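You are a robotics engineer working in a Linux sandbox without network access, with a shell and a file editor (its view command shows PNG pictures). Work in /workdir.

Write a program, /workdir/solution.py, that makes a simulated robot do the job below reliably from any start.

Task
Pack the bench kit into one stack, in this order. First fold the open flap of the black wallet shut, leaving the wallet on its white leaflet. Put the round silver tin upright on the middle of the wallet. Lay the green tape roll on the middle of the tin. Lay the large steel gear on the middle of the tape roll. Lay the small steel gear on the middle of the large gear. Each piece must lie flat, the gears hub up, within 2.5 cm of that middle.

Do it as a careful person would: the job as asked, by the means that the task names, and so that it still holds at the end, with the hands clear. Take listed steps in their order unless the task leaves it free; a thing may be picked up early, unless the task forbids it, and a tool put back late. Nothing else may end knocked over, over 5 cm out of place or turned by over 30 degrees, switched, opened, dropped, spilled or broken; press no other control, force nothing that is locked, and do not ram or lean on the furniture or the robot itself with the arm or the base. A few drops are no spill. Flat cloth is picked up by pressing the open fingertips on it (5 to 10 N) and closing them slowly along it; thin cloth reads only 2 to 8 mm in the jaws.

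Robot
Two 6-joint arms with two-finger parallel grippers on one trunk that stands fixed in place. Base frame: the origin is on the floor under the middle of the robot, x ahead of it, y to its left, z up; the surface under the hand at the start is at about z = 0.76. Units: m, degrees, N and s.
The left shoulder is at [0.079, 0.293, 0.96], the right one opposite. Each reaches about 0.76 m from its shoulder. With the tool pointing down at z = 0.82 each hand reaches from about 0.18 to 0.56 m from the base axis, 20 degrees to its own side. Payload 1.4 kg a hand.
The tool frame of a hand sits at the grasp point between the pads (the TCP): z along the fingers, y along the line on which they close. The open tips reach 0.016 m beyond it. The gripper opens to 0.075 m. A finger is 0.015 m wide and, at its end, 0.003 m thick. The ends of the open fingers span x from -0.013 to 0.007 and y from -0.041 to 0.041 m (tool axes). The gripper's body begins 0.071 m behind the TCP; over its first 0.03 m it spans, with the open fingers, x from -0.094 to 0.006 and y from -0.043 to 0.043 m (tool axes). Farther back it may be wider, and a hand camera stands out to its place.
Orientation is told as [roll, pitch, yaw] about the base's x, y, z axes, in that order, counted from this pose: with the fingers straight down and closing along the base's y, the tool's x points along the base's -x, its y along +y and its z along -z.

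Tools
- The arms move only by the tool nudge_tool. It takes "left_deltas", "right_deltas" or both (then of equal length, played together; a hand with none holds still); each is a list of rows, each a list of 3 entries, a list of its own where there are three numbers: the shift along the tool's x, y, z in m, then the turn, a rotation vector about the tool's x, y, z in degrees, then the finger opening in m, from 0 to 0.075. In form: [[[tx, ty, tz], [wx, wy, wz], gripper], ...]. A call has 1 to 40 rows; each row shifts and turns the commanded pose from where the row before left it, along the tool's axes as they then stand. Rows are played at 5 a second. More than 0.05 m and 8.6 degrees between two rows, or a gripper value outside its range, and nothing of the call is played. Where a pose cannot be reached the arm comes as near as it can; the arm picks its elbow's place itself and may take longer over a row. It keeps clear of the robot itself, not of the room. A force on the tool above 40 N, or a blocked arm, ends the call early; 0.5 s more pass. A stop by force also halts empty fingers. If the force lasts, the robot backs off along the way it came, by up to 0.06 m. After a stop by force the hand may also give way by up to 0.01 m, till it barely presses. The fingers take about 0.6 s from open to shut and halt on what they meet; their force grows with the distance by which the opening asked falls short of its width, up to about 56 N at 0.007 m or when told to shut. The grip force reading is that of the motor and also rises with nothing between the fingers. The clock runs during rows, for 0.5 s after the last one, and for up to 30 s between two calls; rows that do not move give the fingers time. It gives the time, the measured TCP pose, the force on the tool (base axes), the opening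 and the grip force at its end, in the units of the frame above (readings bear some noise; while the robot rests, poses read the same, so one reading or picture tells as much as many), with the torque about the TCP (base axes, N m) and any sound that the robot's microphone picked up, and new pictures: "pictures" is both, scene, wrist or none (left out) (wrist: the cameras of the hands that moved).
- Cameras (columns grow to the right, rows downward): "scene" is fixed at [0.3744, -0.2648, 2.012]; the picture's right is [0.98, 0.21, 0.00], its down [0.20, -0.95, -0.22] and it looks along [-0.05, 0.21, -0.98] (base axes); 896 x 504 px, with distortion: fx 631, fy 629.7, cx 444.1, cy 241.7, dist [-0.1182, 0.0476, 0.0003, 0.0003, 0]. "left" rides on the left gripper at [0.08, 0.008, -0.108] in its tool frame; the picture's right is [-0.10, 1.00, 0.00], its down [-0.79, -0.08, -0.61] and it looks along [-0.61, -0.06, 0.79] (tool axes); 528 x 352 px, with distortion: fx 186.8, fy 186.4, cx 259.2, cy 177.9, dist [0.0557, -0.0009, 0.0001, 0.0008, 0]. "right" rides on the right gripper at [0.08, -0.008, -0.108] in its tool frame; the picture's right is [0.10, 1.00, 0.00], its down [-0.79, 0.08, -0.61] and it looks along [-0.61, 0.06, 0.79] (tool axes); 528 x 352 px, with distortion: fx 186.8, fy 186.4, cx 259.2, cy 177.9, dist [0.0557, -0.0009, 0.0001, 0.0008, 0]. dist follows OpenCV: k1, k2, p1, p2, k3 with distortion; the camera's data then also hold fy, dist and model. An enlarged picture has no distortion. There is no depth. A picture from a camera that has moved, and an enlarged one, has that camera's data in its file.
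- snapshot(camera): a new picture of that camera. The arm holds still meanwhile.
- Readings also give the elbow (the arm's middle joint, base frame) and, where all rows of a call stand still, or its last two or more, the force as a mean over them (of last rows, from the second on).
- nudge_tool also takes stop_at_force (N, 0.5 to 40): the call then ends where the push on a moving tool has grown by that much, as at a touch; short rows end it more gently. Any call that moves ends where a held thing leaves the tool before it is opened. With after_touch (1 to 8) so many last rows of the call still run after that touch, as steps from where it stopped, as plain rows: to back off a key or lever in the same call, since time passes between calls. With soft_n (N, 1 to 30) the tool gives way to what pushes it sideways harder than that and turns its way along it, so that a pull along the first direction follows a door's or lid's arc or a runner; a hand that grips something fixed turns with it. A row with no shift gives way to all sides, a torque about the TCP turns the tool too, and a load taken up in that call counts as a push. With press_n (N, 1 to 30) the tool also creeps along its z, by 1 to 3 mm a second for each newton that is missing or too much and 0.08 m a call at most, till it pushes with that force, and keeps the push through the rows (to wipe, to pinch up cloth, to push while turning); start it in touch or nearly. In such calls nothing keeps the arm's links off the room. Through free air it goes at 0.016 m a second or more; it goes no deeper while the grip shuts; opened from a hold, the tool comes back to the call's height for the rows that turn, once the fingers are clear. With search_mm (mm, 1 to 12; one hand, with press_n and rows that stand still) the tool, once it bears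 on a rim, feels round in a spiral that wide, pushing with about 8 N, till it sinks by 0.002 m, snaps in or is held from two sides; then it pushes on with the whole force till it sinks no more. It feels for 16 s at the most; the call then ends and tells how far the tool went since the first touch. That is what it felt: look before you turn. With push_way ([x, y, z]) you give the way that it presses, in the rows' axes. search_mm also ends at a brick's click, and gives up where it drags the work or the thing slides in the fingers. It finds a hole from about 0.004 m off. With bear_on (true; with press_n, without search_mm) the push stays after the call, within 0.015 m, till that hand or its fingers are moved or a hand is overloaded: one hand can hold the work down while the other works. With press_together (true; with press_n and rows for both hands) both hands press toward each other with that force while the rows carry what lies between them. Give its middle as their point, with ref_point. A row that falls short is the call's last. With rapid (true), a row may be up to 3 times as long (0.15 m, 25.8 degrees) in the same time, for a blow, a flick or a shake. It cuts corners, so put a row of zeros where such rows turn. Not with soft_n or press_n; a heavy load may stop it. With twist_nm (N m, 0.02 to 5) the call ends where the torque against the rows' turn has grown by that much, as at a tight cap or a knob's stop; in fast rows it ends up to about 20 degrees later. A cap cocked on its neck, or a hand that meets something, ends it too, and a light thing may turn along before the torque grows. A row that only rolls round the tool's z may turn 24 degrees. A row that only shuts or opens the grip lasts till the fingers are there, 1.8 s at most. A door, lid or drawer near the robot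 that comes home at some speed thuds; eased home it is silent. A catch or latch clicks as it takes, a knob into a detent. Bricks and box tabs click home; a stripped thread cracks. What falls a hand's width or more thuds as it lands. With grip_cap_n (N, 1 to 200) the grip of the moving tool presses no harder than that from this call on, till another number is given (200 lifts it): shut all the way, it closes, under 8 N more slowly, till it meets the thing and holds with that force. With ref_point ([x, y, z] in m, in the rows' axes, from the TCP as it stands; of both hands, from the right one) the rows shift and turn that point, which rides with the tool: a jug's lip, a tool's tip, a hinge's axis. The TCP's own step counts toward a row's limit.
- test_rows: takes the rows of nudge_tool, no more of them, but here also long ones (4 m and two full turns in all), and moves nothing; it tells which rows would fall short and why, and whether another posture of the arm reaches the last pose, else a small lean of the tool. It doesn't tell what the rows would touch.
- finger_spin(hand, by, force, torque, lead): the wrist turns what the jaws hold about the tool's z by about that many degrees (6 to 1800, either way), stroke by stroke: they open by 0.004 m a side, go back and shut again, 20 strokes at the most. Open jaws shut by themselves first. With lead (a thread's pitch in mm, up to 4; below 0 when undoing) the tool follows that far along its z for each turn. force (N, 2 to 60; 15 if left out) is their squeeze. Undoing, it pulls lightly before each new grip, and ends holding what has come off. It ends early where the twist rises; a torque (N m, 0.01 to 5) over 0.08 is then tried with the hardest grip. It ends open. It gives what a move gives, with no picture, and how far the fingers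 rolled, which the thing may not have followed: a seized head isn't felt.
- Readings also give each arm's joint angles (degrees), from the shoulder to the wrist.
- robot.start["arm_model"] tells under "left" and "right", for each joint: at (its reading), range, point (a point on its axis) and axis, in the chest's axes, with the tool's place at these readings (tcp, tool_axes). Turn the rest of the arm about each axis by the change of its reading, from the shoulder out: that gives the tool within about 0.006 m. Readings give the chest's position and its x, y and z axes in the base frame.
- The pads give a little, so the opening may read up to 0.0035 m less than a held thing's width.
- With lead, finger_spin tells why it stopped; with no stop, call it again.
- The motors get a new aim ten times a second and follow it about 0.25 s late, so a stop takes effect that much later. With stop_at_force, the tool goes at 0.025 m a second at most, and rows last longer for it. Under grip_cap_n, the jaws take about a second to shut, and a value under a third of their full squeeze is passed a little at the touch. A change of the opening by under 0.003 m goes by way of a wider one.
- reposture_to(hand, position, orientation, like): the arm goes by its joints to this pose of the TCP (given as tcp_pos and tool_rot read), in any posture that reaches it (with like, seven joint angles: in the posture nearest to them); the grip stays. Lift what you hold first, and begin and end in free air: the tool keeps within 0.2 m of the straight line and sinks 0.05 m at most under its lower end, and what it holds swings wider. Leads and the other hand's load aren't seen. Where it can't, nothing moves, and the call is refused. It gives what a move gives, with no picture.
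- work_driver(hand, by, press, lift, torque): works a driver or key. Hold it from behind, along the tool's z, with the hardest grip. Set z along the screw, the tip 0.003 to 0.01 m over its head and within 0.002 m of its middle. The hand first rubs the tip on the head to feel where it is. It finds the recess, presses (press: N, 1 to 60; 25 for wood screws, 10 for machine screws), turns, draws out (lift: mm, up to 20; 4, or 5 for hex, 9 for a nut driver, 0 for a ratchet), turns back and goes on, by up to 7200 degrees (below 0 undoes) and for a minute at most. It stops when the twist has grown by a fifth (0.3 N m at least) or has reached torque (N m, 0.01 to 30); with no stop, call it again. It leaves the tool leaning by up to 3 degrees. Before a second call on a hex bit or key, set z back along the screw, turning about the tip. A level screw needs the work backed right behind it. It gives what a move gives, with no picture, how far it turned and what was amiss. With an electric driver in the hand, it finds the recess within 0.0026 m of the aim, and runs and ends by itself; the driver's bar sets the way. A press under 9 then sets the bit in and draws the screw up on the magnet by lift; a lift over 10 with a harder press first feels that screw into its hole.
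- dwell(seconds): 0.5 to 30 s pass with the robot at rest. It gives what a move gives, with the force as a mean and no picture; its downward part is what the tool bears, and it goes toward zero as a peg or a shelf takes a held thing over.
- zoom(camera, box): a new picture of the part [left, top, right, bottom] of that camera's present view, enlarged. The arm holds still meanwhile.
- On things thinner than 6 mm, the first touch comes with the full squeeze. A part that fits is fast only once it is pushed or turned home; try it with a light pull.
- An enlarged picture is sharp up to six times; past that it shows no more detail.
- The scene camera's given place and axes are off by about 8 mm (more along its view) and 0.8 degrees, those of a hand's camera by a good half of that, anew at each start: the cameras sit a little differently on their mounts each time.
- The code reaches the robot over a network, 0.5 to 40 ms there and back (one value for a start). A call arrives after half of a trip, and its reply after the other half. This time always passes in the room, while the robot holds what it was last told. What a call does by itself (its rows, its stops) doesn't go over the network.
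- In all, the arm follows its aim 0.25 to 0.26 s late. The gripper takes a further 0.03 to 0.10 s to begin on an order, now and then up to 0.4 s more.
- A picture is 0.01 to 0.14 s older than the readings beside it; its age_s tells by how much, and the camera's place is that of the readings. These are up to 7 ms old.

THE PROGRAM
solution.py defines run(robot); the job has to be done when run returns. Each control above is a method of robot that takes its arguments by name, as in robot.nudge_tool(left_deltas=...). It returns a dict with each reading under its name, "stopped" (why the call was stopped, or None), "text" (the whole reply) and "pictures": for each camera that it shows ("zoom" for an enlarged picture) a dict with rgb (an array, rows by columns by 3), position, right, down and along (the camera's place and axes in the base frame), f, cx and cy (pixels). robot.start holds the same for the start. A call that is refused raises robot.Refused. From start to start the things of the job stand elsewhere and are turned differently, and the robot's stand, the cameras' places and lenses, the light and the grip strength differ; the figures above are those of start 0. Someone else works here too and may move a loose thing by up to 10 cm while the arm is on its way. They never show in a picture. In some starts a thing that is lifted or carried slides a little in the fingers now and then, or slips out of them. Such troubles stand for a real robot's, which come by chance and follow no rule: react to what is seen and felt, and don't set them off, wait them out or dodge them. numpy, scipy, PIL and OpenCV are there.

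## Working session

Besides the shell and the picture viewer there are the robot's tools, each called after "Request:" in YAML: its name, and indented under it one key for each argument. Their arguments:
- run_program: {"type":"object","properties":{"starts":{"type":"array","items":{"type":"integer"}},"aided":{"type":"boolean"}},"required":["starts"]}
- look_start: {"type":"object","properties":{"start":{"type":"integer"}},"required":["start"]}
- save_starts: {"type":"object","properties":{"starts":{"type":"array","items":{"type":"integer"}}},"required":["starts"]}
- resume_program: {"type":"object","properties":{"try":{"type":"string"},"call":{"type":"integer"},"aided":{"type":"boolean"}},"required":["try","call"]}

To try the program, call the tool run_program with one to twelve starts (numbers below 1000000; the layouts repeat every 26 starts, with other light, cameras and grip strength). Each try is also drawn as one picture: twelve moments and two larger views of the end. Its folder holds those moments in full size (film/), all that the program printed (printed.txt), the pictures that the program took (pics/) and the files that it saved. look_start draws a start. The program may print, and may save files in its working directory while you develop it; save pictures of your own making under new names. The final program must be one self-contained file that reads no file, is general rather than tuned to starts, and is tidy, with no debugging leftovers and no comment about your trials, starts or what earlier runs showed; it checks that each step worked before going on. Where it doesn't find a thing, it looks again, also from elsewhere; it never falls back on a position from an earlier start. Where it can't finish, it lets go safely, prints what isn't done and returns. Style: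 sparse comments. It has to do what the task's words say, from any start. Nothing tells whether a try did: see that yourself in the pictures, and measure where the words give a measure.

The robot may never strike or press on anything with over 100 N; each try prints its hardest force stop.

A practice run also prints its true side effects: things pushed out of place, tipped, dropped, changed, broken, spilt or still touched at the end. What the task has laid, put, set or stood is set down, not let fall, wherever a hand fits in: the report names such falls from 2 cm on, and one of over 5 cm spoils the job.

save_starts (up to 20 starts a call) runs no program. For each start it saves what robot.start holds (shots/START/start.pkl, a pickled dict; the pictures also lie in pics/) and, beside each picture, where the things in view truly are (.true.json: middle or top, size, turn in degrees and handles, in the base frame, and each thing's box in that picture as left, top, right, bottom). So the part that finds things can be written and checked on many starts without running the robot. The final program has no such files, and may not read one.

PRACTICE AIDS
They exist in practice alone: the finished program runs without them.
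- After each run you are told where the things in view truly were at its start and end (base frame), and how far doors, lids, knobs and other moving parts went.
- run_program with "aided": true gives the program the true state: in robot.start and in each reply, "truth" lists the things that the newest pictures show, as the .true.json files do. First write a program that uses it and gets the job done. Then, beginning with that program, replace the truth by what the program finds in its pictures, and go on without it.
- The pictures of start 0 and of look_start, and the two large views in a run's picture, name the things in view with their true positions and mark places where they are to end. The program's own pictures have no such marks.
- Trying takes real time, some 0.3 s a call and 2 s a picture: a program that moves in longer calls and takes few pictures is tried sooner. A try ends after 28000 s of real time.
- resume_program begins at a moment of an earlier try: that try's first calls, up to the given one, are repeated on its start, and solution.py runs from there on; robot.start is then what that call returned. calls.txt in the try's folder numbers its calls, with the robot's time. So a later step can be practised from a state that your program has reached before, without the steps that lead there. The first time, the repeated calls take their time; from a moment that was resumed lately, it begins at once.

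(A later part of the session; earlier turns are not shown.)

```bash
cd /workdir && cat vis.py
```

```text
import cv2
import numpy as np
from scipy.spatial.transform import Rotation

UP = np.array([0.0, 0.0, 1.0])
TABLE = 0.76


def turn(vector):
    return cv2.Rodrigues(np.asarray(vector, float))[0]


def turn_of(matrix):
    return Rotation.from_matrix(matrix).as_rotvec()


def unit(v):
    return v / np.linalg.norm(v, axis=-1, keepdims=True)


def blur(image, sigma):
    return cv2.GaussianBlur(image, (0, 0), sigma)


def sample(image, uv):
    uv = np.asarray(uv, np.float32)
    if not uv.size:
        return np.zeros(uv.shape[:-1] + image.shape[2:], image.dtype)
    flat = uv if uv.ndim == 3 else uv[None]
    values = cv2.remap(image, flat[..., 0], flat[..., 1], cv2.INTER_LINEAR)
    return values if uv.ndim == 3 else values[0]


def edge_field(rgb, sigma=0.9):
    """Edge direction at each pixel as a doubled-angle vector, weighted by local contrast."""
    image = blur(np.log(rgb.astype(np.float32) + 24), sigma)
    gx, gy = cv2.Sobel(image, -1, 1, 0, scale=0.125), cv2.Sobel(image, -1, 0, 1, scale=0.125)
    xx, yy, xy = (blur((a * b).sum(2), sigma) for a, b in ((gx, gx), (gy, gy), (gx, gy)))
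    energy = xx + yy
    noise = np.percentile(energy[energy > 0][::7], 25) if energy.any() else 1.0
    level = blur(energy, 3 * sigma) + 0.5 * energy + 8 * noise
    return np.dstack([xx - yy, 2 * xy]) / level[..., None]


def doubled(normal):
    return np.stack([normal[..., 0] ** 2 - normal[..., 1] ** 2, 2 * normal[..., 0] * normal[..., 1]], -1)


class View:
    def __init__(self, picture):
        self.rgb = picture["rgb"]
        self.pos = np.array(picture["position"], float)
        axes = np.array([picture[k] for k in ("right", "down", "along")], float).T
        self.axes = Rotation.from_matrix(axes).as_matrix()
        self.f = np.array([picture["f"], picture.get("fy", picture["f"])], float)
        self.centre = np.array([picture["cx"], picture["cy"]], float)
        self.dist = np.array(picture.get("dist", np.zeros(5)), float)
        self.size = np.array(self.rgb.shape[1::-1])
        self.tint = np.median(self.rgb[::8, ::8].reshape(-1, 3), 0) + 8.0
        self.mask = self.blocker = self._edges = None

    @property
    def edges(self):
        if self._edges is None:
            self._edges = edge_field(self.rgb)
        return self._edges

    def depth(self, points):
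        return (points - self.pos) @ self.axes[:, 2]

    def pixel(self, point):
        """Size of a pixel at that point, in metres."""
        return self.depth(point) / self.f[0]

    def project(self, points):
        local = (points - self.pos) @ self.axes
        z = np.maximum(local[..., 2], 1e-4)
        x, y = np.clip(local[..., 0] / z, -3, 3), np.clip(local[..., 1] / z, -3, 3)
        k1, k2, p1, p2, k3 = self.dist
        r = x * x + y * y
        gain = 1 + r * (k1 + r * (k2 + r * k3))
        u = x * gain + 2 * p1 * x * y + p2 * (r + 2 * x * x)
        v = y * gain + p1 * (r + 2 * y * y) + 2 * p2 * x * y
        return np.stack([u, v], -1) * self.f + self.centre

    def inside(self, uv, margin=2):
        return np.all((uv > margin) & (uv < self.size - 1 - margin), -1)

    def on_plane(self, points, z):
        """Where the lines of sight through the points meet the level plane at z."""
        ray = points - self.pos
        return self.pos + ray * ((z - self.pos[2]) / ray[..., 2:])


class Plan:
    """A picture redrawn as seen from above on the level plane at z."""

    def __init__(self, view, centre, half, step):
        self.view, self.step, self.z = view, step, centre[2]
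        count = int(2 * half / step)
        self.origin = np.array(centre[:2]) - half
        x, y = np.meshgrid(*(self.origin[:, None] + step * np.arange(count)))
        uv = view.project(np.dstack([x, y, np.full_like(x, self.z)]))
        shrink = step / view.pixel(np.asarray(centre))
        source = blur(view.rgb, 0.4 * shrink) if shrink > 1.5 else view.rgb
        self.rgb, self.valid = sample(source, uv), view.inside(uv, 1)
        self.rgb[~self.valid] = 0

    def edges(self, sigma=0.8):
        inner = cv2.erode(self.valid.astype(np.uint8), np.ones((7, 7), np.uint8))
        return edge_field(self.rgb, sigma) * inner[..., None]

    def project(self, points):
        return (self.view.on_plane(points, self.z)[..., :2] - self.origin) / self.step


def polyline(corners, spacing=0.001):
    """Points along the segments between the corners, with their directions."""
    points, ways = [], []
    for a, b in zip(corners[:-1], corners[1:]):
        a, b = np.array(a, float), np.array(b, float)
        count = max(1, round(np.linalg.norm(b - a) / spacing))
        points.append(a + (b - a) * ((np.arange(count) + 0.5) / count)[:, None])
        ways.append(np.tile(unit(b - a), (count, 1)))
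    return np.hstack([np.vstack(points), np.vstack(ways)])


def circle(radius, z, spacing=0.001):
    a = np.linspace(0, 2 * np.pi, int(2 * np.pi * radius / spacing), endpoint=False)
    return np.c_[radius * np.cos(a), radius * np.sin(a), 0 * a + z, -np.sin(a), np.cos(a), 0 * a]


def behind(points, eye, radius, low, high):
    """Which points an upright cylinder about the origin hides from the eye."""
    ray = eye - points
    a = (ray[:, :2] ** 2).sum(1) + 1e-12
    b = (ray[:, :2] * points[:, :2]).sum(1) / a
    square = b * b - ((points[:, :2] ** 2).sum(1) - radius ** 2) / a
    root = np.sqrt(np.maximum(square, 0))
    rise = np.where(np.abs(ray[:, 2]) < 1e-9, 1e-9, ray[:, 2])
    t0, t1 = (low - points[:, 2]) / rise, (high - points[:, 2]) / rise
    enter = np.maximum.reduce([-b - root, np.minimum(t0, t1), 0 * a])
    leave = np.minimum.reduce([-b + root, np.maximum(t0, t1), 0 * a + 1])
    return (square > 0) & (leave > enter)


class Piece:
    """A round thing: cylinders (radius, low, high), further circles (radius, z) and maybe teeth."""

    def __init__(self, name, solids, rings, teeth=0):
        self.name, self.solids, self.teeth = name, solids, teeth
        self.radius, self.height = max(s[0] for s in solids), solids[-1][2]
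        self.face = max(s[2] for s in solids if s[0] == self.radius)
        lines = [circle(r, z) for r, z in rings]
        self.walls = solids
        if teeth:
            tip, root = self.radius, self.radius - 0.0027
            self.solids, self.walls = [(root, 0, self.face)] + solids[1:], solids[1:]
            angle = 2 * np.pi / teeth * (np.arange(teeth)[:, None] + [-0.29, -0.13, 0.13, 0.29]).ravel()
            radius = np.tile([root, tip, tip, root], teeth)
            corners = np.c_[radius * np.cos(angle), radius * np.sin(angle), 0 * angle]
            ring = np.vstack([corners, corners[:1]])
            lines.append(polyline(ring + self.face * UP, 0.0014))
            self.skirt = np.vstack([polyline([c, c + self.face * UP], 0.003) for c in corners[radius == tip]]
                                   + [polyline(corners[i + 1:i + 3]) for i in range(0, len(corners), 4)])
        self.lines = np.vstack(lines)

    def hides(self, points, eye, slack=-0.0003):
        hidden = [behind(points, eye, r + slack, low - slack, high + slack) for r, low, high in self.solids]
        return np.any(hidden, 0)

    def outline(self, eye):
        """The edges that show from the eye, as rows of point and direction in the piece's frame."""
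        lines = [self.lines]
        away, bearing = np.hypot(*eye[:2]), np.arctan2(eye[1], eye[0])
        for radius, low, high in self.walls:
            if away > max(1.5 * radius, 0.3 * abs(eye[2])):
                for a in bearing + np.arccos(radius / away) * np.array([-1, 1]):
                    foot = radius * np.array([np.cos(a), np.sin(a), 0])
                    lines.append(polyline([foot + low * UP, foot + high * UP]))
        if self.teeth:
            facing = (unit(self.skirt[:, :2]) * unit(eye - self.skirt[:, :3])[:, :2]).sum(1)
            lines.append(self.skirt[facing > 0.25])
        lines = np.vstack(lines)
        return lines[~self.hides(lines[:, :3], eye)]


def gear(name, radius, teeth):
    return Piece(name, [(radius, 0, 0.008), (0.009, 0.008, 0.016)],
                 [(0.009, 0.016), (0.004, 0.016), (0.009, 0.008)], teeth)


TIN = Piece("silver tin", [(0.0345, 0, 0.02), (0.036, 0.02, 0.0277)],
            [(0.0343, 0), (0.0345, 0.0025), (0.036, 0.02), (0.0358, 0.0277)])
TAPE = Piece("green tape roll", [(0.031, 0, 0.019)],
             [(0.031, 0), (0.031, 0.019), (0.0203, 0.019), (0.0173, 0.019)])
LARGE = gear("large gear", 0.026, 32)
SMALL = gear("small gear", 0.02, 24)
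PIECES = (TIN, TAPE, LARGE, SMALL)


class Pose:
    def __init__(self, pos, axes=np.eye(3), score=0.0):
        self.pos, self.axes, self.score = np.array(pos, float), np.array(axes, float), score

    def apply(self, points):
        return points @ self.axes.T + self.pos

    def local(self, points):
        return (points - self.pos) @ self.axes

    def __matmul__(self, other):
        return Pose(self.apply(other.pos), self.axes @ other.axes, other.score)

    def inverse(self):
        return Pose(-self.pos @ self.axes, self.axes.T)


def drawn(shape, pose, view, canvas):
    """A shape's edges as points in space, places on the canvas and normals there."""
    lines = shape.outline(pose.local(view.pos))
    points = pose.apply(lines[:, :3])
    uv = canvas.project(points)
    along = canvas.project(points + 1e-4 * lines[:, 3:] @ pose.axes.T) - uv
    length = np.linalg.norm(along, axis=1)
    keep = length > 0.2 * length.sum() / max(len(length), 1)
    if view.mask is not None:
        keep &= sample(view.mask, view.project(points)) == 0
    if view.blocker is not None:
        piece, place = view.blocker
        keep &= ~piece.hides(place.local(points), place.local(view.pos), 0.001)
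    normal = along[keep, ::-1] * [-1, 1] / length[keep, None]
    return points[keep], uv[keep], normal


def edge_score(shape, pose, view):
    _, uv, normal = drawn(shape, pose, view, view)
    keep = view.inside(uv)
    if keep.sum() < 30:
        return 0.0
    steps = np.linspace(-1, 1, 3)[None, :, None] * max(0.7, 0.00025 / view.pixel(pose.pos))
    field = sample(view.edges, uv[keep, None] + steps * normal[keep, None])
    match = (field * doubled(normal[keep])[:, None]).sum(2).max(1)
    return float(np.clip(match, 0, 0.7).mean() / 0.7 * min(1, keep.mean() / 0.7))


def refine(shape, pose, view, prior, spread, reaches=(2.0, 1.5, 1.0, 0.7, 0.5, 0.4, 0.4)):
    """Pull a pose onto the picture's edges; prior and spread (m and rad) hold what they leave free."""
    pose, stiffness = Pose(pose.pos, pose.axes), np.diag(1 / np.square(spread))
    for reach in reaches:
        points, uv, normal = drawn(shape, pose, view, view)
        keep = view.inside(uv)
        if keep.sum() < 30:
            return Pose(pose.pos, pose.axes)
        points, uv, normal = points[keep], uv[keep], normal[keep]
        pixel = view.pixel(pose.pos)
        span = max(1.2, reach * 0.001 / pixel)
        steps = np.linspace(-2 * span, 2 * span, 25)
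        field = sample(view.edges, uv[:, None] + steps[None, :, None] * normal[:, None])
        match = np.maximum((field * doubled(normal)[:, None]).sum(2), 0)
        peak = (match[:, 1:-1] >= match[:, :-2]) & (match[:, 1:-1] > match[:, 2:])
        merit = peak * match[:, 1:-1] * np.exp(-0.5 * (steps[1:-1] / span) ** 2)
        index, rows = merit.argmax(1) + 1, np.arange(len(uv))
        a, b, c = (match[rows, index + k] for k in (-1, 0, 1))
        gap = steps[index] + (steps[1] - steps[0]) * np.clip((a - c) / (2 * (a - 2 * b + c) - 1e-9), -1, 1)
        weight = np.minimum(b, 0.7) ** 2 * (merit.max(1) > 0.05)
        pull = np.stack([((view.project(points + 1e-5 * e) - uv) * normal).sum(1) / 1e-5 for e in np.eye(3)], 1)
        slope = np.hstack([pull, np.cross(points - pose.pos, pull)])
        off = np.r_[pose.pos - prior.pos, turn_of(pose.axes @ prior.axes.T)]
        step = np.zeros(6)
        for _ in range(3):
            w = weight / (1 + ((gap - slope @ step) / (0.5 * span)) ** 2) / (1.5 * span) ** 2
            step = np.linalg.solve(slope.T * w @ slope + stiffness, slope.T @ (w * gap) - stiffness @ off)
        pose = Pose(pose.pos + step[:3], turn(step[3:]) @ pose.axes)
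    pose.score = edge_score(shape, pose, view)
    return pose


def match_map(shape, pose, plan, field):
    """How well the shape's edges fit at every shift in a plan, and the shift of its first cell."""
    _, uv, normal = drawn(shape, pose, plan.view, plan)
    if len(uv) < 30 or np.ptp(uv, axis=0).max() > 2 * len(field):
        return np.zeros(field.shape[:2], np.float32), np.zeros(2)
    low = np.floor(uv.min(0))
    cell = np.round(uv - low).astype(int)
    stencil = np.zeros((*(cell.max(0)[::-1] + 1), 2), np.float32)
    np.add.at(stencil, (cell[:, 1], cell[:, 0]), doubled(normal) / len(uv))
    half = np.array(stencil.shape[1::-1]) // 2
    fit = sum(cv2.filter2D(field[..., k], -1, stencil[..., k], borderType=cv2.BORDER_CONSTANT) for k in (0, 1))
    return fit, -(low + half) * plan.step


def peaks(fit, count, gap):
    top = (fit == cv2.dilate(fit, np.ones((2 * gap + 1,) * 2, np.uint8))) & (fit > 0)
    rows, columns = np.nonzero(top)
    order = np.argsort(-fit[rows, columns])[:count]
    return [(fit[rows[i], columns[i]], np.array([columns[i], rows[i]])) for i in order]


def locate(piece, view, guess, within, lean=0.0, rise=0.0, keep=6):
    """Best pose of a piece within some distance of a guess whose lean and height are that unsure."""
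    centre = guess.apply(piece.face * UP)
    plan = Plan(view, centre, within + piece.radius + 0.012, 0.0007)
    field = blur(plan.edges(), 0.8)
    sight = unit(centre - view.pos)
    across = unit(np.cross(UP, sight))
    leans = [(0, 0)] + ([(a, b) for a in (-1, 0, 1) for b in (-1, 0, 1) if a or b] if lean > 0.025 else [])
    found = []
    for height in (0, -rise, rise) if rise > 0.003 else (0,):
        for a, b in leans:
            for phase in np.arange(4) / 4 / piece.teeth if piece.teeth else (0,):
                axes = turn(lean * (a * across + b * np.cross(across, UP))) @ guess.axes @ turn(2 * np.pi * phase * UP)
                pose = Pose(centre + sight * height / sight[2] - axes[:, 2] * piece.face, axes)
                fit, first = match_map(piece, pose, plan, field)
                for value, cell in peaks(fit, 2, 4):
                    shift = (first + cell * plan.step) * (1 + height / (centre[2] - view.pos[2]))
                    if np.linalg.norm(shift) < within * 1.2:
                        found.append((value, Pose(pose.pos + [*shift, 0], axes)))
    found.sort(key=lambda item: -item[0])
    spread = [0.05, 0.05, max(rise, 0.0003), max(lean, 0.002), max(lean, 0.002), 1.0]
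    reaches = (1.0, 0.8, 0.7, 0.6, 0.5, 0.4, 0.4) if piece.teeth else (1.5, 1.2, 1.0, 0.7, 0.5, 0.4, 0.4)
    fits = [refine(piece, pose, view, guess, spread, reaches) for _, pose in found[:keep]]
    return max(fits, key=lambda pose: pose.score, default=Pose(guess.pos, guess.axes))


FINGER = np.array([[-28, 0, -16], [-4.2, 0, 16], [6.5, 0.3, 15.3], [7, 2.5, 15.3], [7, 6.4, -9], [7, 14.7, -30]]) / 1000


class Fingers:
    """Both fingers' outline as a hand camera sees it, in the tool frame."""

    def __init__(self, width):
        edge = FINGER + [0, width / 2, 0]
        self.lines = np.vstack([polyline(edge * [1, side, 1], 0.0007) for side in (-1, 1)])

    def outline(self, eye):
        return self.lines


def locate_fingers(view, hand, width):
    shape = Fingers(width)
    field = blur(view.edges, max(1.0, 0.0006 / view.pixel(hand.pos)))
    grid = np.arange(-0.011, 0.0111, 0.001)
    shifts = np.array([[a, b, 0] for a in grid for b in grid]) @ view.axes.T
    found = []
    for depth in np.arange(-0.009, 0.0091, 0.003):
        pose = Pose(hand.pos + depth * view.axes[:, 2], hand.axes)
        points, _, normal = drawn(shape, pose, view, view)
        fit = (sample(field, view.project(points + shifts[:, None])) * doubled(normal)).sum(2).mean(1)
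        found.append((fit.max(), Pose(pose.pos + shifts[fit.argmax()], pose.axes)))
    found.sort(key=lambda item: -item[0])
    spread = [0.004] * 3 + [0.005] * 3
    fits = [refine(shape, pose, view, hand, spread, (1.0, 0.7, 0.5, 0.4, 0.4)) for _, pose in found[:3]]
    return max(fits, key=lambda pose: pose.score)
```

```bash
cd /workdir && cat arm.py srch.py
```

```text
from vis import *

DOWN = np.diag([-1.0, 1.0, -1.0])
OPEN = 0.075
CLEAR = 0.95
PARK = np.radians([-70, 5, 92, 62, 90, 0])


class Failed(Exception):
    """A step did not work out."""


def tool_axes(heading, tilt, spin=0.0):
    """Fingers pointing down, leaned by tilt toward the heading, then spun about themselves (degrees)."""
    return Rotation.from_euler("ZYZ", [heading, -tilt, spin], degrees=True).as_matrix() @ DOWN


def cross(a, b):
    return np.array([a[1] * b[2] - a[2] * b[1], a[2] * b[0] - a[0] * b[2], a[0] * b[1] - a[1] * b[0]])


def angle_about(axis, a, b):
    return np.arctan2(axis @ cross(a, b), a @ b - (a @ axis) * (b @ axis))


class Chain:
    """Kinematics of an arm with a swivel, three parallel joints and a wrist of two crossing ones."""

    def __init__(self, start, side):
        model = start["arm_model"][side]
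        chest = Pose(start["chest position"], np.array(start["chest axes"]).T)
        used = [i for i, axis in enumerate(model["axis"]) if np.linalg.norm(axis) > 0.5]
        self.zero = np.radians(model["at"])[used]
        self.low, self.high = np.radians(model["range"])[used].T
        points = chest.apply(np.array(model["point"])[used])
        axes = unit(np.array(model["axis"])[used] @ chest.axes.T)
        axes[1:4] = pitch = unit(axes[1] - axes[0] * (axes[0] @ axes[1]))
        axes[4] = unit(axes[4] - pitch * (pitch @ axes[4]))
        axes[5] = unit(axes[5] - axes[4] * (axes[4] @ axes[5]))
        points[4:] = points[5] + axes[5] * (axes[5] @ (points[4] - points[5]))
        self.points, self.axes = points - np.outer((points - points[0]) @ pitch, pitch), axes
        tool = chest @ Pose(model["tcp"], np.array(model["tool_axes"]).T)
        self.tool = Pose(tool.pos, Rotation.from_matrix(tool.axes).as_matrix())

    def forward(self, q):
        pose = self.tool
        for axis, point, angle in zip(self.axes[::-1], self.points[::-1], (q - self.zero)[::-1]):
            spin = turn(axis * angle)
            pose = Pose(point - spin @ point, spin) @ pose
        return pose

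    def solve(self, pose):
        """Joint angles for a pose, and the room left there (degrees to a limit, or mm of reach)."""
        foot, shoulder, elbow, cuff, wrist, _ = self.points
        swivel, pitch, _, _, yaw, roll = self.axes
        goal = pose.apply(self.tool.local(wrist)) - foot
        first = angle_about(swivel, wrist - foot, goal)
        back = turn(-first * swivel)
        rest = back @ pose.axes @ self.tool.axes.T
        total = angle_about(pitch, cross(pitch, roll), cross(pitch, rest @ roll))
        rest = turn(-total * pitch) @ rest
        fifth = angle_about(yaw, roll, rest @ roll)
        sixth = angle_about(roll, yaw, turn(-fifth * yaw) @ rest @ yaw)
        span = back @ goal + foot + turn(total * pitch) @ (cuff - wrist) - shoulder
        upper, lower = elbow - shoulder, cuff - elbow
        a, b, c = (np.sqrt(v @ v) for v in (upper, lower, span))
        bend = angle_about(pitch, upper, lower)
        third = np.sign(bend) * np.arccos(np.clip((c * c - a * a - b * b) / (2 * a * b), -1, 0.998)) - bend
        second = angle_about(pitch, upper + turn(third * pitch) @ lower, span)
        q = self.zero + [first, second, third, total - second - third, fifth, sixth]
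        q = (q + np.pi) % (2 * np.pi) - np.pi
        return q, min(np.degrees(np.minimum(q - self.low, self.high - q).min()), 700 * (a + b - c))

    def margin(self, *poses):
        return min(self.solve(pose)[1] for pose in poses)


class Arm:
    def __init__(self, robot, side):
        self.robot, self.side = robot, side
        self.chain = Chain(robot.start, side)
        self.read(robot.start)
        self.aim, self.opening = self.q.copy(), OPEN
        self.mount = Pose([0, 0, 0])

    def read(self, reply):
        side = self.side
        axes = Rotation.from_euler("xyz", reply[side + "_tool_rot"], degrees=True).as_matrix() @ DOWN
        self.pose = Pose(reply[side + "_tcp_pos"], axes)
        self.q = self.chain.solve(self.pose)[0]
        self.width, self.force = reply[side + "_gripper_width"], np.array(reply[side + "_force"])
        self.reply = reply

    @property
    def aimed(self):
        return self.chain.forward(self.aim)

    def heading(self, point):
        way = point - self.chain.points[0]
        return np.degrees(np.arctan2(way[1], way[0]))

    def play(self, path, **options):
        """Send one row for each set of joint angles."""
        path = np.clip(path, self.chain.low + 0.02, self.chain.high - 0.02)
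        for first in range(0, len(path), 40):
            rows, last = [], self.aimed
            for q in path[first:first + 40]:
                pose = self.chain.forward(q)
                step = last.inverse() @ pose
                rows.append([step.pos.tolist(), np.degrees(turn_of(step.axes)).tolist(), float(self.opening)])
                last = pose
            self.read(self.robot.nudge_tool(**{self.side + "_deltas": rows}, **options))
            self.aim = q.copy()
            if self.reply["stopped"] or np.linalg.norm(last.pos - self.pose.pos) > 0.05:
                self.aim = self.q.copy()
                raise Failed(f"the {self.side} arm was stopped: {self.reply['stopped']}")

    def between(self, goals, step=0.035):
        """Joint angles in short enough steps from the present aim through the goals."""
        path, q = [], self.aim
        for goal in goals:
            poses = [self.chain.forward(q + (goal - q) * t) for t in np.linspace(0, 1, 9)]
            moves = [a.inverse() @ b for a, b in zip(poses, poses[1:])]
            size = max(max(np.linalg.norm(m.pos) / step, np.linalg.norm(turn_of(m.axes)) / 0.13) for m in moves)
            count = max(1, int(np.ceil(8 * size)))
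            path += [q + (goal - q) * (i + 1) / count for i in range(count)]
            q = goal
        return path

    def move(self, *poses, step=0.02, **options):
        """Straight lines from the present aim through the poses."""
        path, last = [], self.aimed
        for pose in poses:
            spin = turn_of(pose.axes @ last.axes.T)
            count = int(np.ceil(max(np.linalg.norm(pose.pos - last.pos) / step, np.linalg.norm(spin) / 0.1, 1)))
            for t in np.arange(1, count + 1) / count:
                q, room = self.chain.solve(Pose(last.pos + t * (pose.pos - last.pos), turn(t * spin) @ last.axes))
                if room < -4:
                    raise Failed(f"out of the {self.side} arm's reach")
                path.append(q)
            last = pose
        self.play(self.between(path, 0.048), **options)

    def shift(self, by, step=0.02, **options):
        aimed = self.aimed
        self.move(Pose(aimed.pos + by, aimed.axes), step=step, **options)

    def settle(self, pos, level=0.0007, height=0.003, tries=8):
        """Move the aim on until the soft joints have brought the tool to a place."""
        for _ in range(tries):
            miss = pos - self.pose.pos
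            if np.hypot(*miss[:2]) < level and abs(miss[2]) < height:
                break
            self.shift(miss * [0.75, 0.75, 0.8 * (abs(miss[2]) >= height)], 0.004)

    def follow(self, pose, **options):
        """One short step to a pose, allowing for how far the tool now rests from its aim."""
        lag = np.clip(self.aimed.pos - self.pose.pos, -0.014, 0.014)
        self.move(Pose(pose.pos + lag, pose.axes), step=0.005, **options)

    def touch(self, lowest):
        """Creep down until the tool stalls; False if it got to the lowest height untouched."""
        heights = [self.pose.pos[2]]
        for _ in range(60):
            self.shift(-0.003 * UP)
            heights.append(self.pose.pos[2])
            if len(heights) > 2 and heights[-3] - heights[-1] < 0.0015 and heights[-1] - self.aimed.pos[2] > 0.009:
                return True
            if heights[-1] < lowest:
                break
        return False

    def grip(self, opening, **options):
        self.opening = float(np.clip(opening, 0, OPEN))
        self.play([self.aim] * 2, **options)

    def above(self, pose):
        """The pose lifted clear of the bench, drawn in as far as the reach demands."""
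        inward = unit((self.chain.points[0] - pose.pos) * [1, 1, 0])
        top = np.r_[pose.pos[:2], max(pose.pos[2], CLEAR)]
        poses = [Pose(top + back * inward, pose.axes) for back in (0, 0.02, 0.04, 0.07, 0.1, -0.03, -0.06)]
        return max(poses, key=lambda p: min(self.chain.margin(p), 5))

    def rise(self):
        if self.aimed.pos[2] < CLEAR - 0.02:
            self.move(self.above(self.aimed))

    def swing(self, q):
        """Go to joint angles high above the bench, drawn in if the way round is long."""
        wide = abs(q[0] - self.aim[0]) > 0.7
        self.play(self.between([np.r_[a[0], PARK[1:]] for a in (self.aim, q) if wide] + [q]))

    def park(self):
        if np.abs(self.q - PARK).max() > 0.1:
            self.rise()
            self.swing(PARK)

    def travel(self, pose):
        if self.chain.margin(pose) < 0:
            raise Failed(f"out of the {self.side} arm's reach")
        self.rise()
        self.swing(self.chain.solve(self.above(pose))[0])
        self.move(pose)

    def upright(self, points, turned=0.0, least=15):
        """The least forward lean with which the tool comfortably reaches all points, or None."""
        for tilt in range(least, 58, 3):
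            if self.chain.margin(*(Pose(p, tool_axes(self.heading(p) + turned, tilt)) for p in points)) > 8:
                return tilt
from vis import *
from scipy.ndimage import gaussian_filter1d


class Rim:
    """The circles that a piece shows from straight above."""

    def __init__(self, piece):
        radii = [piece.radius - 0.002, 0.004] if piece.teeth else [piece.radius]
        self.lines = np.vstack([circle(radius, piece.face) for radius in radii])

    def outline(self, eye):
        return self.lines


def toothiness(piece, pose, view):
    """How purely the brightness round the rim swings at the pitch of the gear's teeth, from 0 to 1."""
    a = np.linspace(0, 2 * np.pi, 8 * piece.teeth, endpoint=False)
    rim = np.c_[np.cos(a), np.sin(a), 0 * a] * (piece.radius - 0.0016) + piece.face * UP
    shifts = np.array([[x, y, 0] for x in range(-2, 3) for y in range(-2, 3)]) * 0.0007
    light = np.log(sample(view.rgb, view.project(pose.apply(rim + shifts[:, None]))).mean(2) + 16)
    light -= gaussian_filter1d(light, 8, mode="wrap")
    swing = np.abs(gaussian_filter1d(light * np.exp(1j * piece.teeth * a), 12, mode="wrap"))
    return float((swing ** 2 * 2 / (gaussian_filter1d(light ** 2, 12, mode="wrap") + 0.001)).mean(1).max())


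def is_green(pose, view):
    uv = view.project(pose.apply(circle(0.026, TAPE.face)[:, :3]))
    red, green, blue = (np.median(sample(view.rgb, uv), 0) + 8.0) / view.tint
    return green > 1.15 * max(red, blue)


def sightings(piece, view, centre, half, count=3):
    """The likeliest poses of an upright piece in a square about the centre, the best first."""
    plan = Plan(view, centre + piece.face * UP, half, 0.0013 if piece.teeth else 0.001)
    fit, first = match_map(Rim(piece), Pose(centre), plan, blur(plan.edges(1.2), 0.7))
    poses = [Pose(centre + [*(first + cell * plan.step), 0]) for _, cell in peaks(fit, 60, 4)]
    if piece.teeth:
        for pose in poses:
            pose.score = toothiness(piece, pose, view)
    else:
        poses = [pose for pose in poses if is_green(pose, view) == (piece is TAPE)]
        poses = [locate(piece, view, pose, 0.005, 0.01, 0.006, keep=2) for pose in poses[:count]]
    return sorted(poses, key=lambda pose: -pose.score)[:count]
```

```bash
cd /workdir && cat wal.py fold.py
```

```text
from vis import *

LENGTH, HALF_WIDTH, THICK = 0.108, 0.044, 0.0095
PIVOT = 0.011


def flap_frame(angle):
    """The flap's frame in the hinge's: x from the hinge to the free edge, z out of the outer face."""
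    return Pose([0, 0, 0], turn([0, np.radians(angle), 0]) @ np.diag([-1, -1, 1]))


def slab_rim(corner=0.01):
    a = np.linspace(0, np.pi / 2, 5)
    arc = np.c_[LENGTH - corner + corner * np.sin(a), HALF_WIDTH - corner + corner * np.cos(a), 0 * a]
    half = np.vstack([[0.014, HALF_WIDTH, 0], arc])
    return polyline(np.vstack([half, half[::-1] * [1, -1, 1]]), 0.0015)


def through_slab(points, eye):
    ray = np.where(np.abs(eye - points) < 1e-9, 1e-9, eye - points)
    low, high = np.array([0, -HALF_WIDTH, 0]), np.array([LENGTH, HALF_WIDTH, THICK])
    t0, t1 = (low - 0.0005 - points) / ray, (high + 0.0005 - points) / ray
    return np.minimum(np.maximum(t0, t1).min(1), 1) > np.maximum(np.minimum(t0, t1).max(1), 0)


class Wallet:
    """The wallet's silhouette in the frame of its hinge, where x points away from the base."""
    rim = slab_rim()

    def __init__(self, angle):
        self.angle = angle
        self.slabs = [Pose([0, 0, -THICK], flap_frame(0).axes), flap_frame(angle)]

    def outline(self, eye):
        parts = []
        for slab, other in (self.slabs, self.slabs[::-1]):
            local = slab.local(eye)
            facing = (np.cross(UP, self.rim[:, 3:]) * (local - self.rim[:, :3])).sum(1) > 0
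            upper = facing != (local[2] > THICK / 2)
            points = slab.apply(self.rim[:, :3] + np.where(upper, THICK - 0.001, 0.001)[:, None] * UP)
            ways = self.rim[:, 3:] @ slab.axes.T * np.sign(local[2] - THICK / 2)
            apart = ~through_slab(other.local(points + 10 * (points - eye)), other.local(eye))
            parts.append(np.hstack([points, ways])[apart])
        return np.vstack(parts)

    def middle(self):
        return np.array([0.002 - (LENGTH + 0.002) / 2, 0, THICK])


def darkness(shape, pose, view):
    """The share of a silhouette that is darker inside than out."""
    _, uv, normal = drawn(shape, pose, view, view)
    keep = view.inside(uv, 6)
    if keep.sum() < 30:
        return 0.0
    step = normal[keep] * max(2.0, 0.002 / view.pixel(pose.pos))
    inner, outer = (np.log(sample(view.rgb, uv[keep] + k * step).mean(1) + 8) for k in (1, -1))
    return float(np.clip((outer - inner) / 0.4, -1, 1).mean())


def fit_wallet(view, guess, angles, within, spread, keep=4):
    """The hinge pose near a guess, with the flap's angle, that explains the most outline."""
    plan = Plan(view, guess.pos, within + 0.14, 0.0015)
    field = blur(plan.edges(), 1.0)

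    def length(shape, pose):
        return view.inside(drawn(shape, pose, view, view)[1]).sum() / 200

    def polish(angle, pose, reaches):
        shape = Wallet(float(np.clip(angle, 0, 175)))
        pose = refine(shape, pose, view, guess, spread, reaches)
        pose.angle, pose.score = shape.angle, (pose.score + darkness(shape, pose, view)) / 2
        pose.merit = (pose.score - 0.35) * length(shape, pose) ** 0.7
        return pose

    found = []
    for angle in angles:
        for yaw in np.radians([0, -5, 5]) if spread[5] > 0.08 else (0,):
            shape, pose = Wallet(angle), Pose(guess.pos, turn(yaw * UP) @ guess.axes)
            fit, first = match_map(shape, pose, plan, field)
            shifts = first + np.dstack(np.meshgrid(*map(np.arange, fit.shape[::-1]))) * plan.step
            fit = np.where(np.linalg.norm(shifts, axis=2) < within, fit, -1)
            cell = np.unravel_index(fit.argmax(), fit.shape)
            found.append((fit[cell] * length(shape, pose) ** 0.7, angle, Pose(pose.pos + [*shifts[cell], 0], pose.axes)))
    found.sort(key=lambda item: -item[0])
    best = max((polish(a, pose, (4, 3, 2, 1.5, 1)) for _, a, pose in found[:keep]), key=lambda pose: pose.merit)
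    for step in (4, 3, 2, 1):
        tried = [best] + [polish(best.angle + k * step, best, (2, 1.2, 0.8)) for k in (-1, 1)]
        best = max(tried, key=lambda pose: pose.score)
    return best


def paperiness(rgb, view):
    """From 0 to 1: how much a colour is bluer than the wooden bench without being much darker."""
    colour = np.log((rgb + 8.0) / view.tint).astype(np.float32)
    return np.clip(np.minimum((colour[..., 2] - colour[..., 0]) / 0.14, (colour[..., 0] + 0.45) / 0.2), 0, 1)


def wallet_guesses(view, count=6):
    """Hinge poses of the wallet-sized dark patches with a paper-white surround, all ways round."""
    plan = Plan(view, np.array([0.5, 0.0, TABLE + PIVOT]), 0.66, 0.003)
    paper = paperiness(plan.rgb, view)
    light = np.log(np.where(plan.valid, plan.rgb.mean(2) + 8, view.tint.mean())).astype(np.float32)
    x, y = np.meshgrid(*[np.arange(-28, 29) * plan.step] * 2)
    fits, yaws = [], np.radians(np.arange(0, 180, 7.5))
    for yaw in yaws:
        along, across = x * np.cos(yaw) + y * np.sin(yaw), y * np.cos(yaw) - x * np.sin(yaw)
        inner = (np.abs(along) < 0.053) & (np.abs(across) < 0.042)
        rim = (np.abs(along) < 0.063) & (np.abs(across) < 0.053) & ~inner
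        inner, rim = (mask / np.float32(mask.sum()) for mask in (inner, rim))
        fits.append(np.clip(cv2.filter2D(light, -1, rim - inner), 0, 0.8) * (0.2 + cv2.filter2D(paper, -1, rim)))
    best, guesses = np.argmax(fits, 0), []
    for _, cell in peaks(np.max(fits, 0), count, 8):
        for yaw in yaws[best[cell[1], cell[0]]] + np.arange(4) * np.pi / 2:
            axes = turn(yaw * UP)
            guesses.append(Pose(np.r_[plan.origin + cell * plan.step, TABLE + PIVOT] + 0.053 * axes[:, 0], axes))
    return guesses


def on_paper(pose, view):
    """The share of the ground along both sides of the base that looks like the leaflet."""
    strips = [[x, side * (HALF_WIDTH + 0.007), -0.009] for x in np.arange(-0.1, -0.015, 0.003) for side in (-1, 1)]
    return float(paperiness(sample(view.rgb, view.project(pose.apply(np.array(strips)))), view).mean())
from arm import *
from wal import *
from itertools import product
from scipy.spatial import cKDTree


def finger_points(side, width, step=0.004):
    points = []
    for z in np.arange(0.016, -0.067, -step):
        thick = np.interp(z, [-0.054, -0.014, 0.016], [0.026, 0.006, 0.0025])
        back = np.interp(z, [-0.052, -0.039, -0.012, 0.016], [-0.095, -0.06, -0.03, -0.004])
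        for x in np.linspace(0.0065, back, 2 + int((0.0065 - back) / (2 * step))):
            points += [[x, side * (width / 2 + t), z] for t in (0, thick)]
    return np.array(points)


def box_points(low, high, step=0.025):
    grid = [np.linspace(a, b, 2 + int((b - a) / step)) for a, b in zip(low, high)]
    return np.stack(np.meshgrid(*grid), -1).reshape(-1, 3)


BODY = np.vstack([box_points([-0.095, -0.043, -0.086], [0.006, 0.043, -0.066]),
                  box_points([-0.074, -0.029, -0.21], [-0.016, 0.029, -0.1], 0.03),
                  box_points([-0.01, 0, -0.125], [0.06, 0, -0.125])[::4],
                  box_points([0.071, -0.022, -0.138], [0.101, 0.022, -0.108], 0.05)])


def hand_points(width):
    return np.vstack([finger_points(-1, width, 0.008), finger_points(1, width, 0.008), BODY])


class Ground:
    """Where the scene picture shows anything but bare bench."""

    def __init__(self, view):
        self.plan = Plan(view, np.array([0.45, 0.0, TABLE + 0.015]), 0.75, 0.003)
        colour = np.log(self.plan.rgb.astype(np.float32) + 8)
        slope = np.hypot(*(cv2.Sobel(colour.mean(2), -1, a, 1 - a, scale=0.125) for a in (0, 1)))
        colour = blur(colour, 1.0)
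        near = cv2.circle(np.zeros(slope.shape, np.uint8), (250, 250), 80, 1, -1) & (slope < 0.02) & self.plan.valid
        colour -= np.median(colour[near > 0], 0)
        light = colour.mean(2)
        self.busy = ((slope > 0.07) | (light < -0.7) | (np.ptp(colour, axis=2) > 0.25)).astype(np.uint8)

    def clear(self, centre, radius):
        cell = (centre[:2] - self.plan.origin) / self.plan.step
        cv2.circle(self.busy, (int(cell[0]), int(cell[1])), int(radius / self.plan.step), 0, -1)
        self.near = np.exp(-(cv2.distanceTransform(1 - self.busy, cv2.DIST_L2, 3) * self.plan.step / 0.015) ** 2)

    def risk(self, points):
        """Grows with the cluttered area that the points are over, the more the lower they are."""
        points = points[np.argsort(points[:, 2])]
        points = points[np.unique(np.floor(points[:, :2] / 0.015) @ [1, 1000], return_index=True)[1]]
        near = sample(self.near, (points[:, :2] - self.plan.origin) / self.plan.step)
        chance = np.interp(points[:, 2] - TABLE, [0.01, 0.025, 0.04, 0.06, 0.075, 0.2], [4, 1.5, 0.6, 0.45, 0.05, 0])
        return float(near @ chance)


def flap_gap(points):
    """Distance of points, given in the flap's frame, from the flap."""
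    half = np.array([LENGTH / 2, HALF_WIDTH, THICK / 2])
    return np.linalg.norm(np.maximum(np.abs(points - half * [1, 0, 1]) - half, 0), axis=-1).min()


class Stroke:
    """One way to bring the lower of two open fingers behind the flap; poses are in the hinge's frame."""
    fingers = {side: finger_points(side, OPEN) for side in (-1, 1)}

    def __init__(self, arm, axes, across, radius):
        self.arm, self.axes, self.across, self.radius = arm, axes, across, radius
        lower = -1 if axes[2, 1] > 0 else 1
        self.tip = np.array([0.001, lower * OPEN / 2, 0.016])
        self.finger = self.fingers[lower]
        self.rest = np.vstack([self.fingers[-lower][::5], BODY])

    def at(self, angle, inward=0.0):
        """The hand's pose when the finger just touches the flap at that angle; its score is the tip's gap."""
        flap, spot = flap_frame(angle), np.array([self.radius - inward, self.across, 0])
        local = (self.finger - self.tip) @ self.axes.T @ flap.axes + spot
        gap = -local[(local[:, 0] < LENGTH) & (np.abs(local[:, 1]) < HALF_WIDTH), 2].min()
        return Pose(flap.apply(spot + (THICK + gap) * UP) - self.axes @ self.tip, self.axes, gap)

    def entry(self, angle):
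        """The poses just outside the flap's outline and under the flap."""
        flap, under = flap_frame(angle), self.at(angle + 4)
        way = flap.axes @ unit(self.axes[:, 2] @ flap.axes * [1, 1, 0])
        for back in np.arange(0.02, 0.12, 0.005):
            outside = Pose(under.pos - back * way, self.axes)
            finger = outside.apply(self.finger)
            if min(flap_gap(flap.local(finger + rise * UP)) for rise in np.arange(0, 0.05, 0.01)) > 0.008:
                break
        return outside, under


def strokes(arms, hinge, angle, ground):
    """Ways to fold the flap, the safest first."""
    found, points = [], hand_points(OPEN)
    angles = np.linspace(angle, 10, 6)
    spins = (-112, -90, -70, -50, 50, 70, 90, 112)
    spots = ((-0.03, 0.092), (-0.022, 0.086), (0, 0.086), (0.022, 0.086), (0.03, 0.092))
    for arm, turned, tilt, spin in product(arms, range(-80, 81, 10), (46, 54, 62, 69), spins):
        axes = hinge.axes.T @ tool_axes(arm.heading(hinge.pos) + turned, tilt, spin)
        for across, radius in spots:
            stroke = Stroke(arm, axes, across, radius)
            first = stroke.at(angle)
            if first.score > 0.022 or arm.chain.margin(hinge @ first) < 2:
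                continue
            poses = [stroke.at(a) for a in angles]
            hold = min(HALF_WIDTH - abs(across), LENGTH - radius)
            slant = max(pose.score for pose in poses[:4]) / hold
            gap = min(flap_gap(flap_frame(a).local(pose.apply(stroke.rest))) for a, pose in zip(angles, poses))
            if slant > 1.7 or gap < 0.008:
                continue
            entry = [hinge @ pose for pose in stroke.entry(angle)]
            room = arm.chain.margin(*entry, *(hinge @ pose for pose in poses))
            cloud = np.vstack([pose.apply(points) for pose in entry])
            low = min(cloud[:, 2].min(), (hinge @ poses[-1]).apply(points)[:, 2].min()) - TABLE
            if room > 2 and low > 0.01:
                stroke.info = dict(side=arm.side, turned=turned, tilt=tilt, spin=spin, across=across, slant=round(slant, 2), gap=round(gap * 1e3), room=round(room), low=round(low * 1e3), risk=round(ground.risk(cloud), 1))
                stroke.cost = (20 * slant ** 2 + ground.risk(cloud) + max(0, 12 - room) + 500 * max(0, 0.02 - gap)
                               + 500 * max(0, 0.03 - low) + 1000 * (0.022 - hold))
                found.append(stroke)
    return sorted(found, key=lambda stroke: stroke.cost)


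def holds(arm, hinge, ground):
    """Poses, in the hinge's frame, in which shut fingers press the wallet's base down."""
    found, points = [], hand_points(0)
    for turned, tilt, spin in product(range(-75, 76, 15), (15, 28, 40, 52), (-90, -45, 0, 45, 90)):
        axes = hinge.axes.T @ tool_axes(arm.heading(hinge.pos) + turned, tilt, spin)
        for across in (-0.018, 0, 0.018):
            pose = Pose([-0.084, across, 0] - 0.016 * axes[:, 2], axes)
            placed = hinge @ pose
            room = arm.chain.margin(placed, Pose(placed.pos + 0.04 * UP, placed.axes))
            if room > 4 and (placed.apply(BODY)[:, 2] > TABLE + 0.03).all():
                pose.cloud = pose.apply(points)
                pose.score = ground.risk(hinge.apply(pose.cloud)) + max(0, 12 - room) + 0.05 * tilt + 100 * abs(across)
                pose.info = (turned, tilt, spin, across, round(room))
                found.append(pose)
    return sorted(found, key=lambda pose: pose.score)


def plan_fold(arms, hinge, angle, ground):
    """A stroke, a hold for the other hand (or None) and the angle down to which that can stay."""
    points, plans = hand_points(OPEN), []
    angles = np.r_[angle, np.arange(120, 59, -15)]
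    options = strokes(arms, hinge, angle, ground)
    for arm, other in (arms, arms[::-1]):
        mine = [stroke for stroke in options if stroke.arm is arm][:25]
        plans += [(stroke.cost + 60, stroke, None, angle) for stroke in mine[:1]]
        presses = holds(other, hinge, ground) if mine else []
        for hold in presses:
            hold.free = np.array([flap_gap(flap_frame(a).local(hold.cloud)) for a in angles]) > 0.015
        for stroke in mine:
            trees = [cKDTree(stroke.at(a).apply(points)) for a in angles]
            for hold in presses:
                least = stroke.cost + hold.score
                if least >= min(plan[0] for plan in plans):
                    break
                until = None
                for a, tree, free in zip(angles, trees, hold.free):
                    if not free or tree.query(hold.cloud, distance_upper_bound=0.03)[0].min() < 0.03:
                        break
                    until = a
                if until is not None and until <= 105:
                    plans.append((least + 0.4 * (until - 60), stroke, hold, until))
    if not plans:
        raise Failed("no hand can get behind the wallet's flap")
    return min(plans, key=lambda plan: plan[0])[1:]
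```

```bash
cd /workdir && cat task.py solution.py
```

```text
from fold import *
from srch import *

OPEN_ANGLES = range(0, 176, 8)


def log(*a):
    print(*[np.round(x, 4) if isinstance(x, (np.ndarray, float)) else x for x in a], flush=True)


class Sight:
    """A thing as one hand saw it, and the turn that corrects that hand's reading of its own attitude."""

    def __init__(self, arm, seen, axes):
        self.skew, self.score = axes @ seen.axes.T, seen.score
        self.pose = Pose(arm.pose.pos + self.skew @ (seen.pos - arm.pose.pos), axes)

    def command(self, pose):
        return Pose(pose.pos, self.skew.T @ pose.axes)

    def at(self, local):
        return self.command(self.pose @ local)


class Job:
    def __init__(self, robot):
        self.robot = robot
        self.arms = [Arm(robot, "left"), Arm(robot, "right")]

    def picture(self, camera):
        return View(self.robot.snapshot(camera=camera)["pictures"][camera])

    def zoom(self, camera, view, point, half):
        reach = np.minimum(half / view.pixel(point) * view.size / view.size[0], view.size / 2 - 1)
        centre = np.clip(view.project(point), reach, view.size - reach - 1)
        box = [int(v) for v in (*(centre - reach), *(centre + reach))]
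        return View(self.robot.zoom(camera=camera, box=box)["pictures"]["zoom"])

    def park(self):
        for arm in sorted(self.arms, key=lambda arm: -arm.pose.pos[2]):
            arm.park()

    def calibrate(self, arm):
        """Find where the fingers truly are in the hand's camera."""
        view = self.zoom(arm.side, self.picture(arm.side), arm.pose.pos, 0.085)
        fingers = locate_fingers(view, arm.pose, arm.width)
        log("fingers", arm.side, fingers.score, arm.pose.local(fingers.pos))
        if fingers.score > 0.6:
            arm.mount = fingers.inverse() @ arm.pose

    def hand_view(self, arm, point=None, half=None):
        view = self.picture(arm.side)
        if point is not None:
            view = self.zoom(arm.side, view, point, half)
        camera = arm.pose @ arm.mount @ arm.pose.inverse() @ Pose(view.pos, view.axes)
        view.pos, view.axes = camera.pos, camera.axes
        view.mask = np.zeros(view.size[::-1], np.uint8)
        for side in (-1, 1):
            uv = view.project(arm.pose.apply(finger_points(side, arm.width, 0.008)))
            cv2.fillConvexPoly(view.mask, cv2.convexHull(uv.astype(np.int32)), 1)
        return view

    def find_wallet(self):
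        """The wallet as the scene camera sees it, with the hands out of the way."""
        self.park()
        self.scene = view = self.picture("scene")
        spread = [0.02, 0.02, 0.001, 0.001, 0.001, 0.2]
        for count in (2, 7):
            fits = [fit_wallet(view, guess, range(0, 176, 12), 0.016, spread, 3) for guess in wallet_guesses(view, count)]
            best = max(fits, key=lambda pose: pose.merit + on_paper(pose, view))
            log("scene wallet", best.score, best.pos, best.angle, on_paper(best, view))
            if best.score > 0.6 and on_paper(best, view) > 0.3:
                return best
        raise Failed("the wallet was not found")

    def see_wallet(self, arm, guess, angles, within, axes):
        view = self.hand_view(arm)
        seen = fit_wallet(view, guess, angles, within, [0.03, 0.03, 0.008, 0.04, 0.04, 0.1], 10)
        sight = Sight(arm, seen, axes)
        sight.angle = seen.angle
        log("wallet", arm.side, seen.score, sight.pose.pos, seen.angle, np.degrees(turn_of(sight.skew)))
        self.debug(view, Wallet(seen.angle), seen)
        return sight

    def inspect_wallet(self, arm, wallet):
        """Look at the whole wallet with a hand's camera."""
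        middle = wallet.apply(np.array([-0.05 * (wallet.angle < 100), 0, 0]))
        for tilt in range(15, 60, 5):
            axes = tool_axes(arm.heading(middle), tilt)
            pose = Pose(middle - 0.17 * axes[:, 2] + 0.01 * UP, axes)
            if arm.chain.margin(pose) > 6:
                break
        arm.travel(pose)
        return self.see_wallet(arm, wallet, range(0, 176, 7), 0.045, wallet.axes)

    def nearest(self, point):
        return min(self.arms, key=lambda arm: np.linalg.norm(point - arm.chain.points[0]))

    def ground(self, wallet, sight):
        ground = Ground(self.scene)
        for x, radius in ((-0.08, 0.075), (-0.04, 0.075), (0, 0.055), (-0.055 * np.cos(np.radians(sight.angle)), 0.05)):
            ground.clear(wallet.apply(np.array([x, 0, 0])), radius)
        ground.plan.origin += (sight.pose.pos - wallet.pos)[:2]
        return ground

    def hold_wallet(self, arm, sight, hold):
        pose = sight.at(hold)
        arm.opening = 0.0
        arm.travel(Pose(pose.pos + 0.03 * UP, pose.axes))
        arm.settle(pose.pos + 0.015 * UP, 0.002, 0.005)
        if not arm.touch(pose.pos[2] - 0.015):
            raise Failed("the hand did not meet the wallet")
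        log("hold", arm.pose.pos - pose.pos, arm.force)
        arm.shift(-0.007 * UP)

    def swing_flap(self, wallet, first, sight):
        hinge = Pose([*sight.pose.pos[:2], TABLE + PIVOT], wallet.axes)
        stroke, hold, until = plan_fold(self.arms, hinge, sight.angle, self.ground(wallet, sight))
        log(stroke.info, hold and hold.info, until)
        lifter, angle = stroke.arm, sight.angle
        holder = self.arms[lifter is self.arms[0]]
        if hold:
            if first is lifter:
                lifter.park()
            self.hold_wallet(holder, sight if first is holder else self.inspect_wallet(holder, wallet), hold)
        else:
            holder.park()
        outside, under = stroke.entry(angle)
        guess = sight.at(outside)
        lifter.travel(Pose(guess.pos + 0.05 * UP, guess.axes))
        sight = self.see_wallet(lifter, sight.pose, [angle], 0.025, wallet.axes)
        outside, under = stroke.entry(sight.angle)
        pose = sight.at(outside)
        lifter.move(Pose(pose.pos + 0.012 * UP, pose.axes))
        lifter.settle(pose.pos, 0.002, 0.002)
        self.peek()
        for t in np.linspace(0, 1, 4)[1:]:
            lifter.follow(sight.at(Pose(outside.pos + t * (under.pos - outside.pos), under.axes)))
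        log("under", lifter.pose.pos - sight.at(under).pos, lifter.force)
        self.peek()
        for a in np.arange(sight.angle, 24, -6):
            if hold and a < until:
                self.peek()
                holder.move(Pose(holder.aimed.pos + 0.03 * UP, holder.aimed.axes), Pose(holder.aimed.pos + 0.03 * UP - 0.06 * holder.aimed.axes[:, 2], holder.aimed.axes))
                holder.park()
                hold = None
            pose = sight.at(stroke.at(a, np.interp(a, [35, 70], [0.01, 0])))
            lifter.follow(pose)
        self.peek()
        lifter.shift(0.03 * UP + 0.02 * wallet.axes[:, 0])

    def press_flap(self, arm, sight):
        spot = lambda a: sight.pose.apply(flap_frame(a).apply(np.array([0.075, 0, THICK])))
        tilt = arm.upright([spot(0), spot(0) + 0.07 * UP])
        axes = sight.skew.T @ tool_axes(arm.heading(spot(0)), tilt)
        tip = 0.016 * axes[:, 2]
        arm.opening = 0.0
        arm.travel(Pose(spot(sight.angle) - tip + 0.03 * UP, axes))
        for a in np.arange(sight.angle, 4, -6):
            arm.follow(Pose(spot(a) - tip + 0.004 * UP, axes))
        arm.touch(spot(0)[2] - 0.005)
        arm.shift(-0.004 * UP)
        log("pressed", arm.pose.pos + tip - spot(0), arm.force)
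        arm.shift(0.04 * UP)

    def fold(self):
        for _ in range(5):
            wallet = self.find_wallet()
            self.spot = wallet.pos
            arm = self.nearest(wallet.pos)
            sight = self.inspect_wallet(arm, wallet)
            if sight.angle < 5:
                return
            if sight.angle > 55:
                self.swing_flap(wallet, arm, sight)
            else:
                self.press_flap(arm, sight)
        raise Failed("the wallet's flap is not shut")

    def debug(self, view, shape, pose):
        from t_fit import draw
        from PIL import Image
        self.count = getattr(self, "count", 0) + 1
        Image.fromarray(draw(view, shape, pose)).save(f"d{self.count:02d}.png")

    def peek(self):
        from PIL import Image
        r = self.robot.snapshot(camera="scene")
        T = {t["name"]: t for t in r.get("truth", [])}
        if "wallet" in T:
            log("   TRUE", T["wallet"]["centre"], T["wallet"]["yaw"], T.get("wallet flap", {}).get("now"))
        low = min(self.arms, key=lambda arm: arm.pose.pos[2])
        self.count = getattr(self, "count", 0) + 1
        Image.fromarray(self.zoom("scene", self.scene, self.spot, 0.25).rgb).save(f"d{self.count:02d}.png")
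import sys; sys.path.insert(0,'/workdir')
from task import *
import traceback
def run(robot):
    sys.stdout=open('log.txt','w');np.set_printoptions(suppress=True,linewidth=200)
    job=Job(robot)
    try:
        job.park()
        for a in job.arms: job.calibrate(a)
        job.fold()
    except Exception: print(traceback.format_exc())
    sys.stdout.close(); sys.stdout=sys.__stdout__
```

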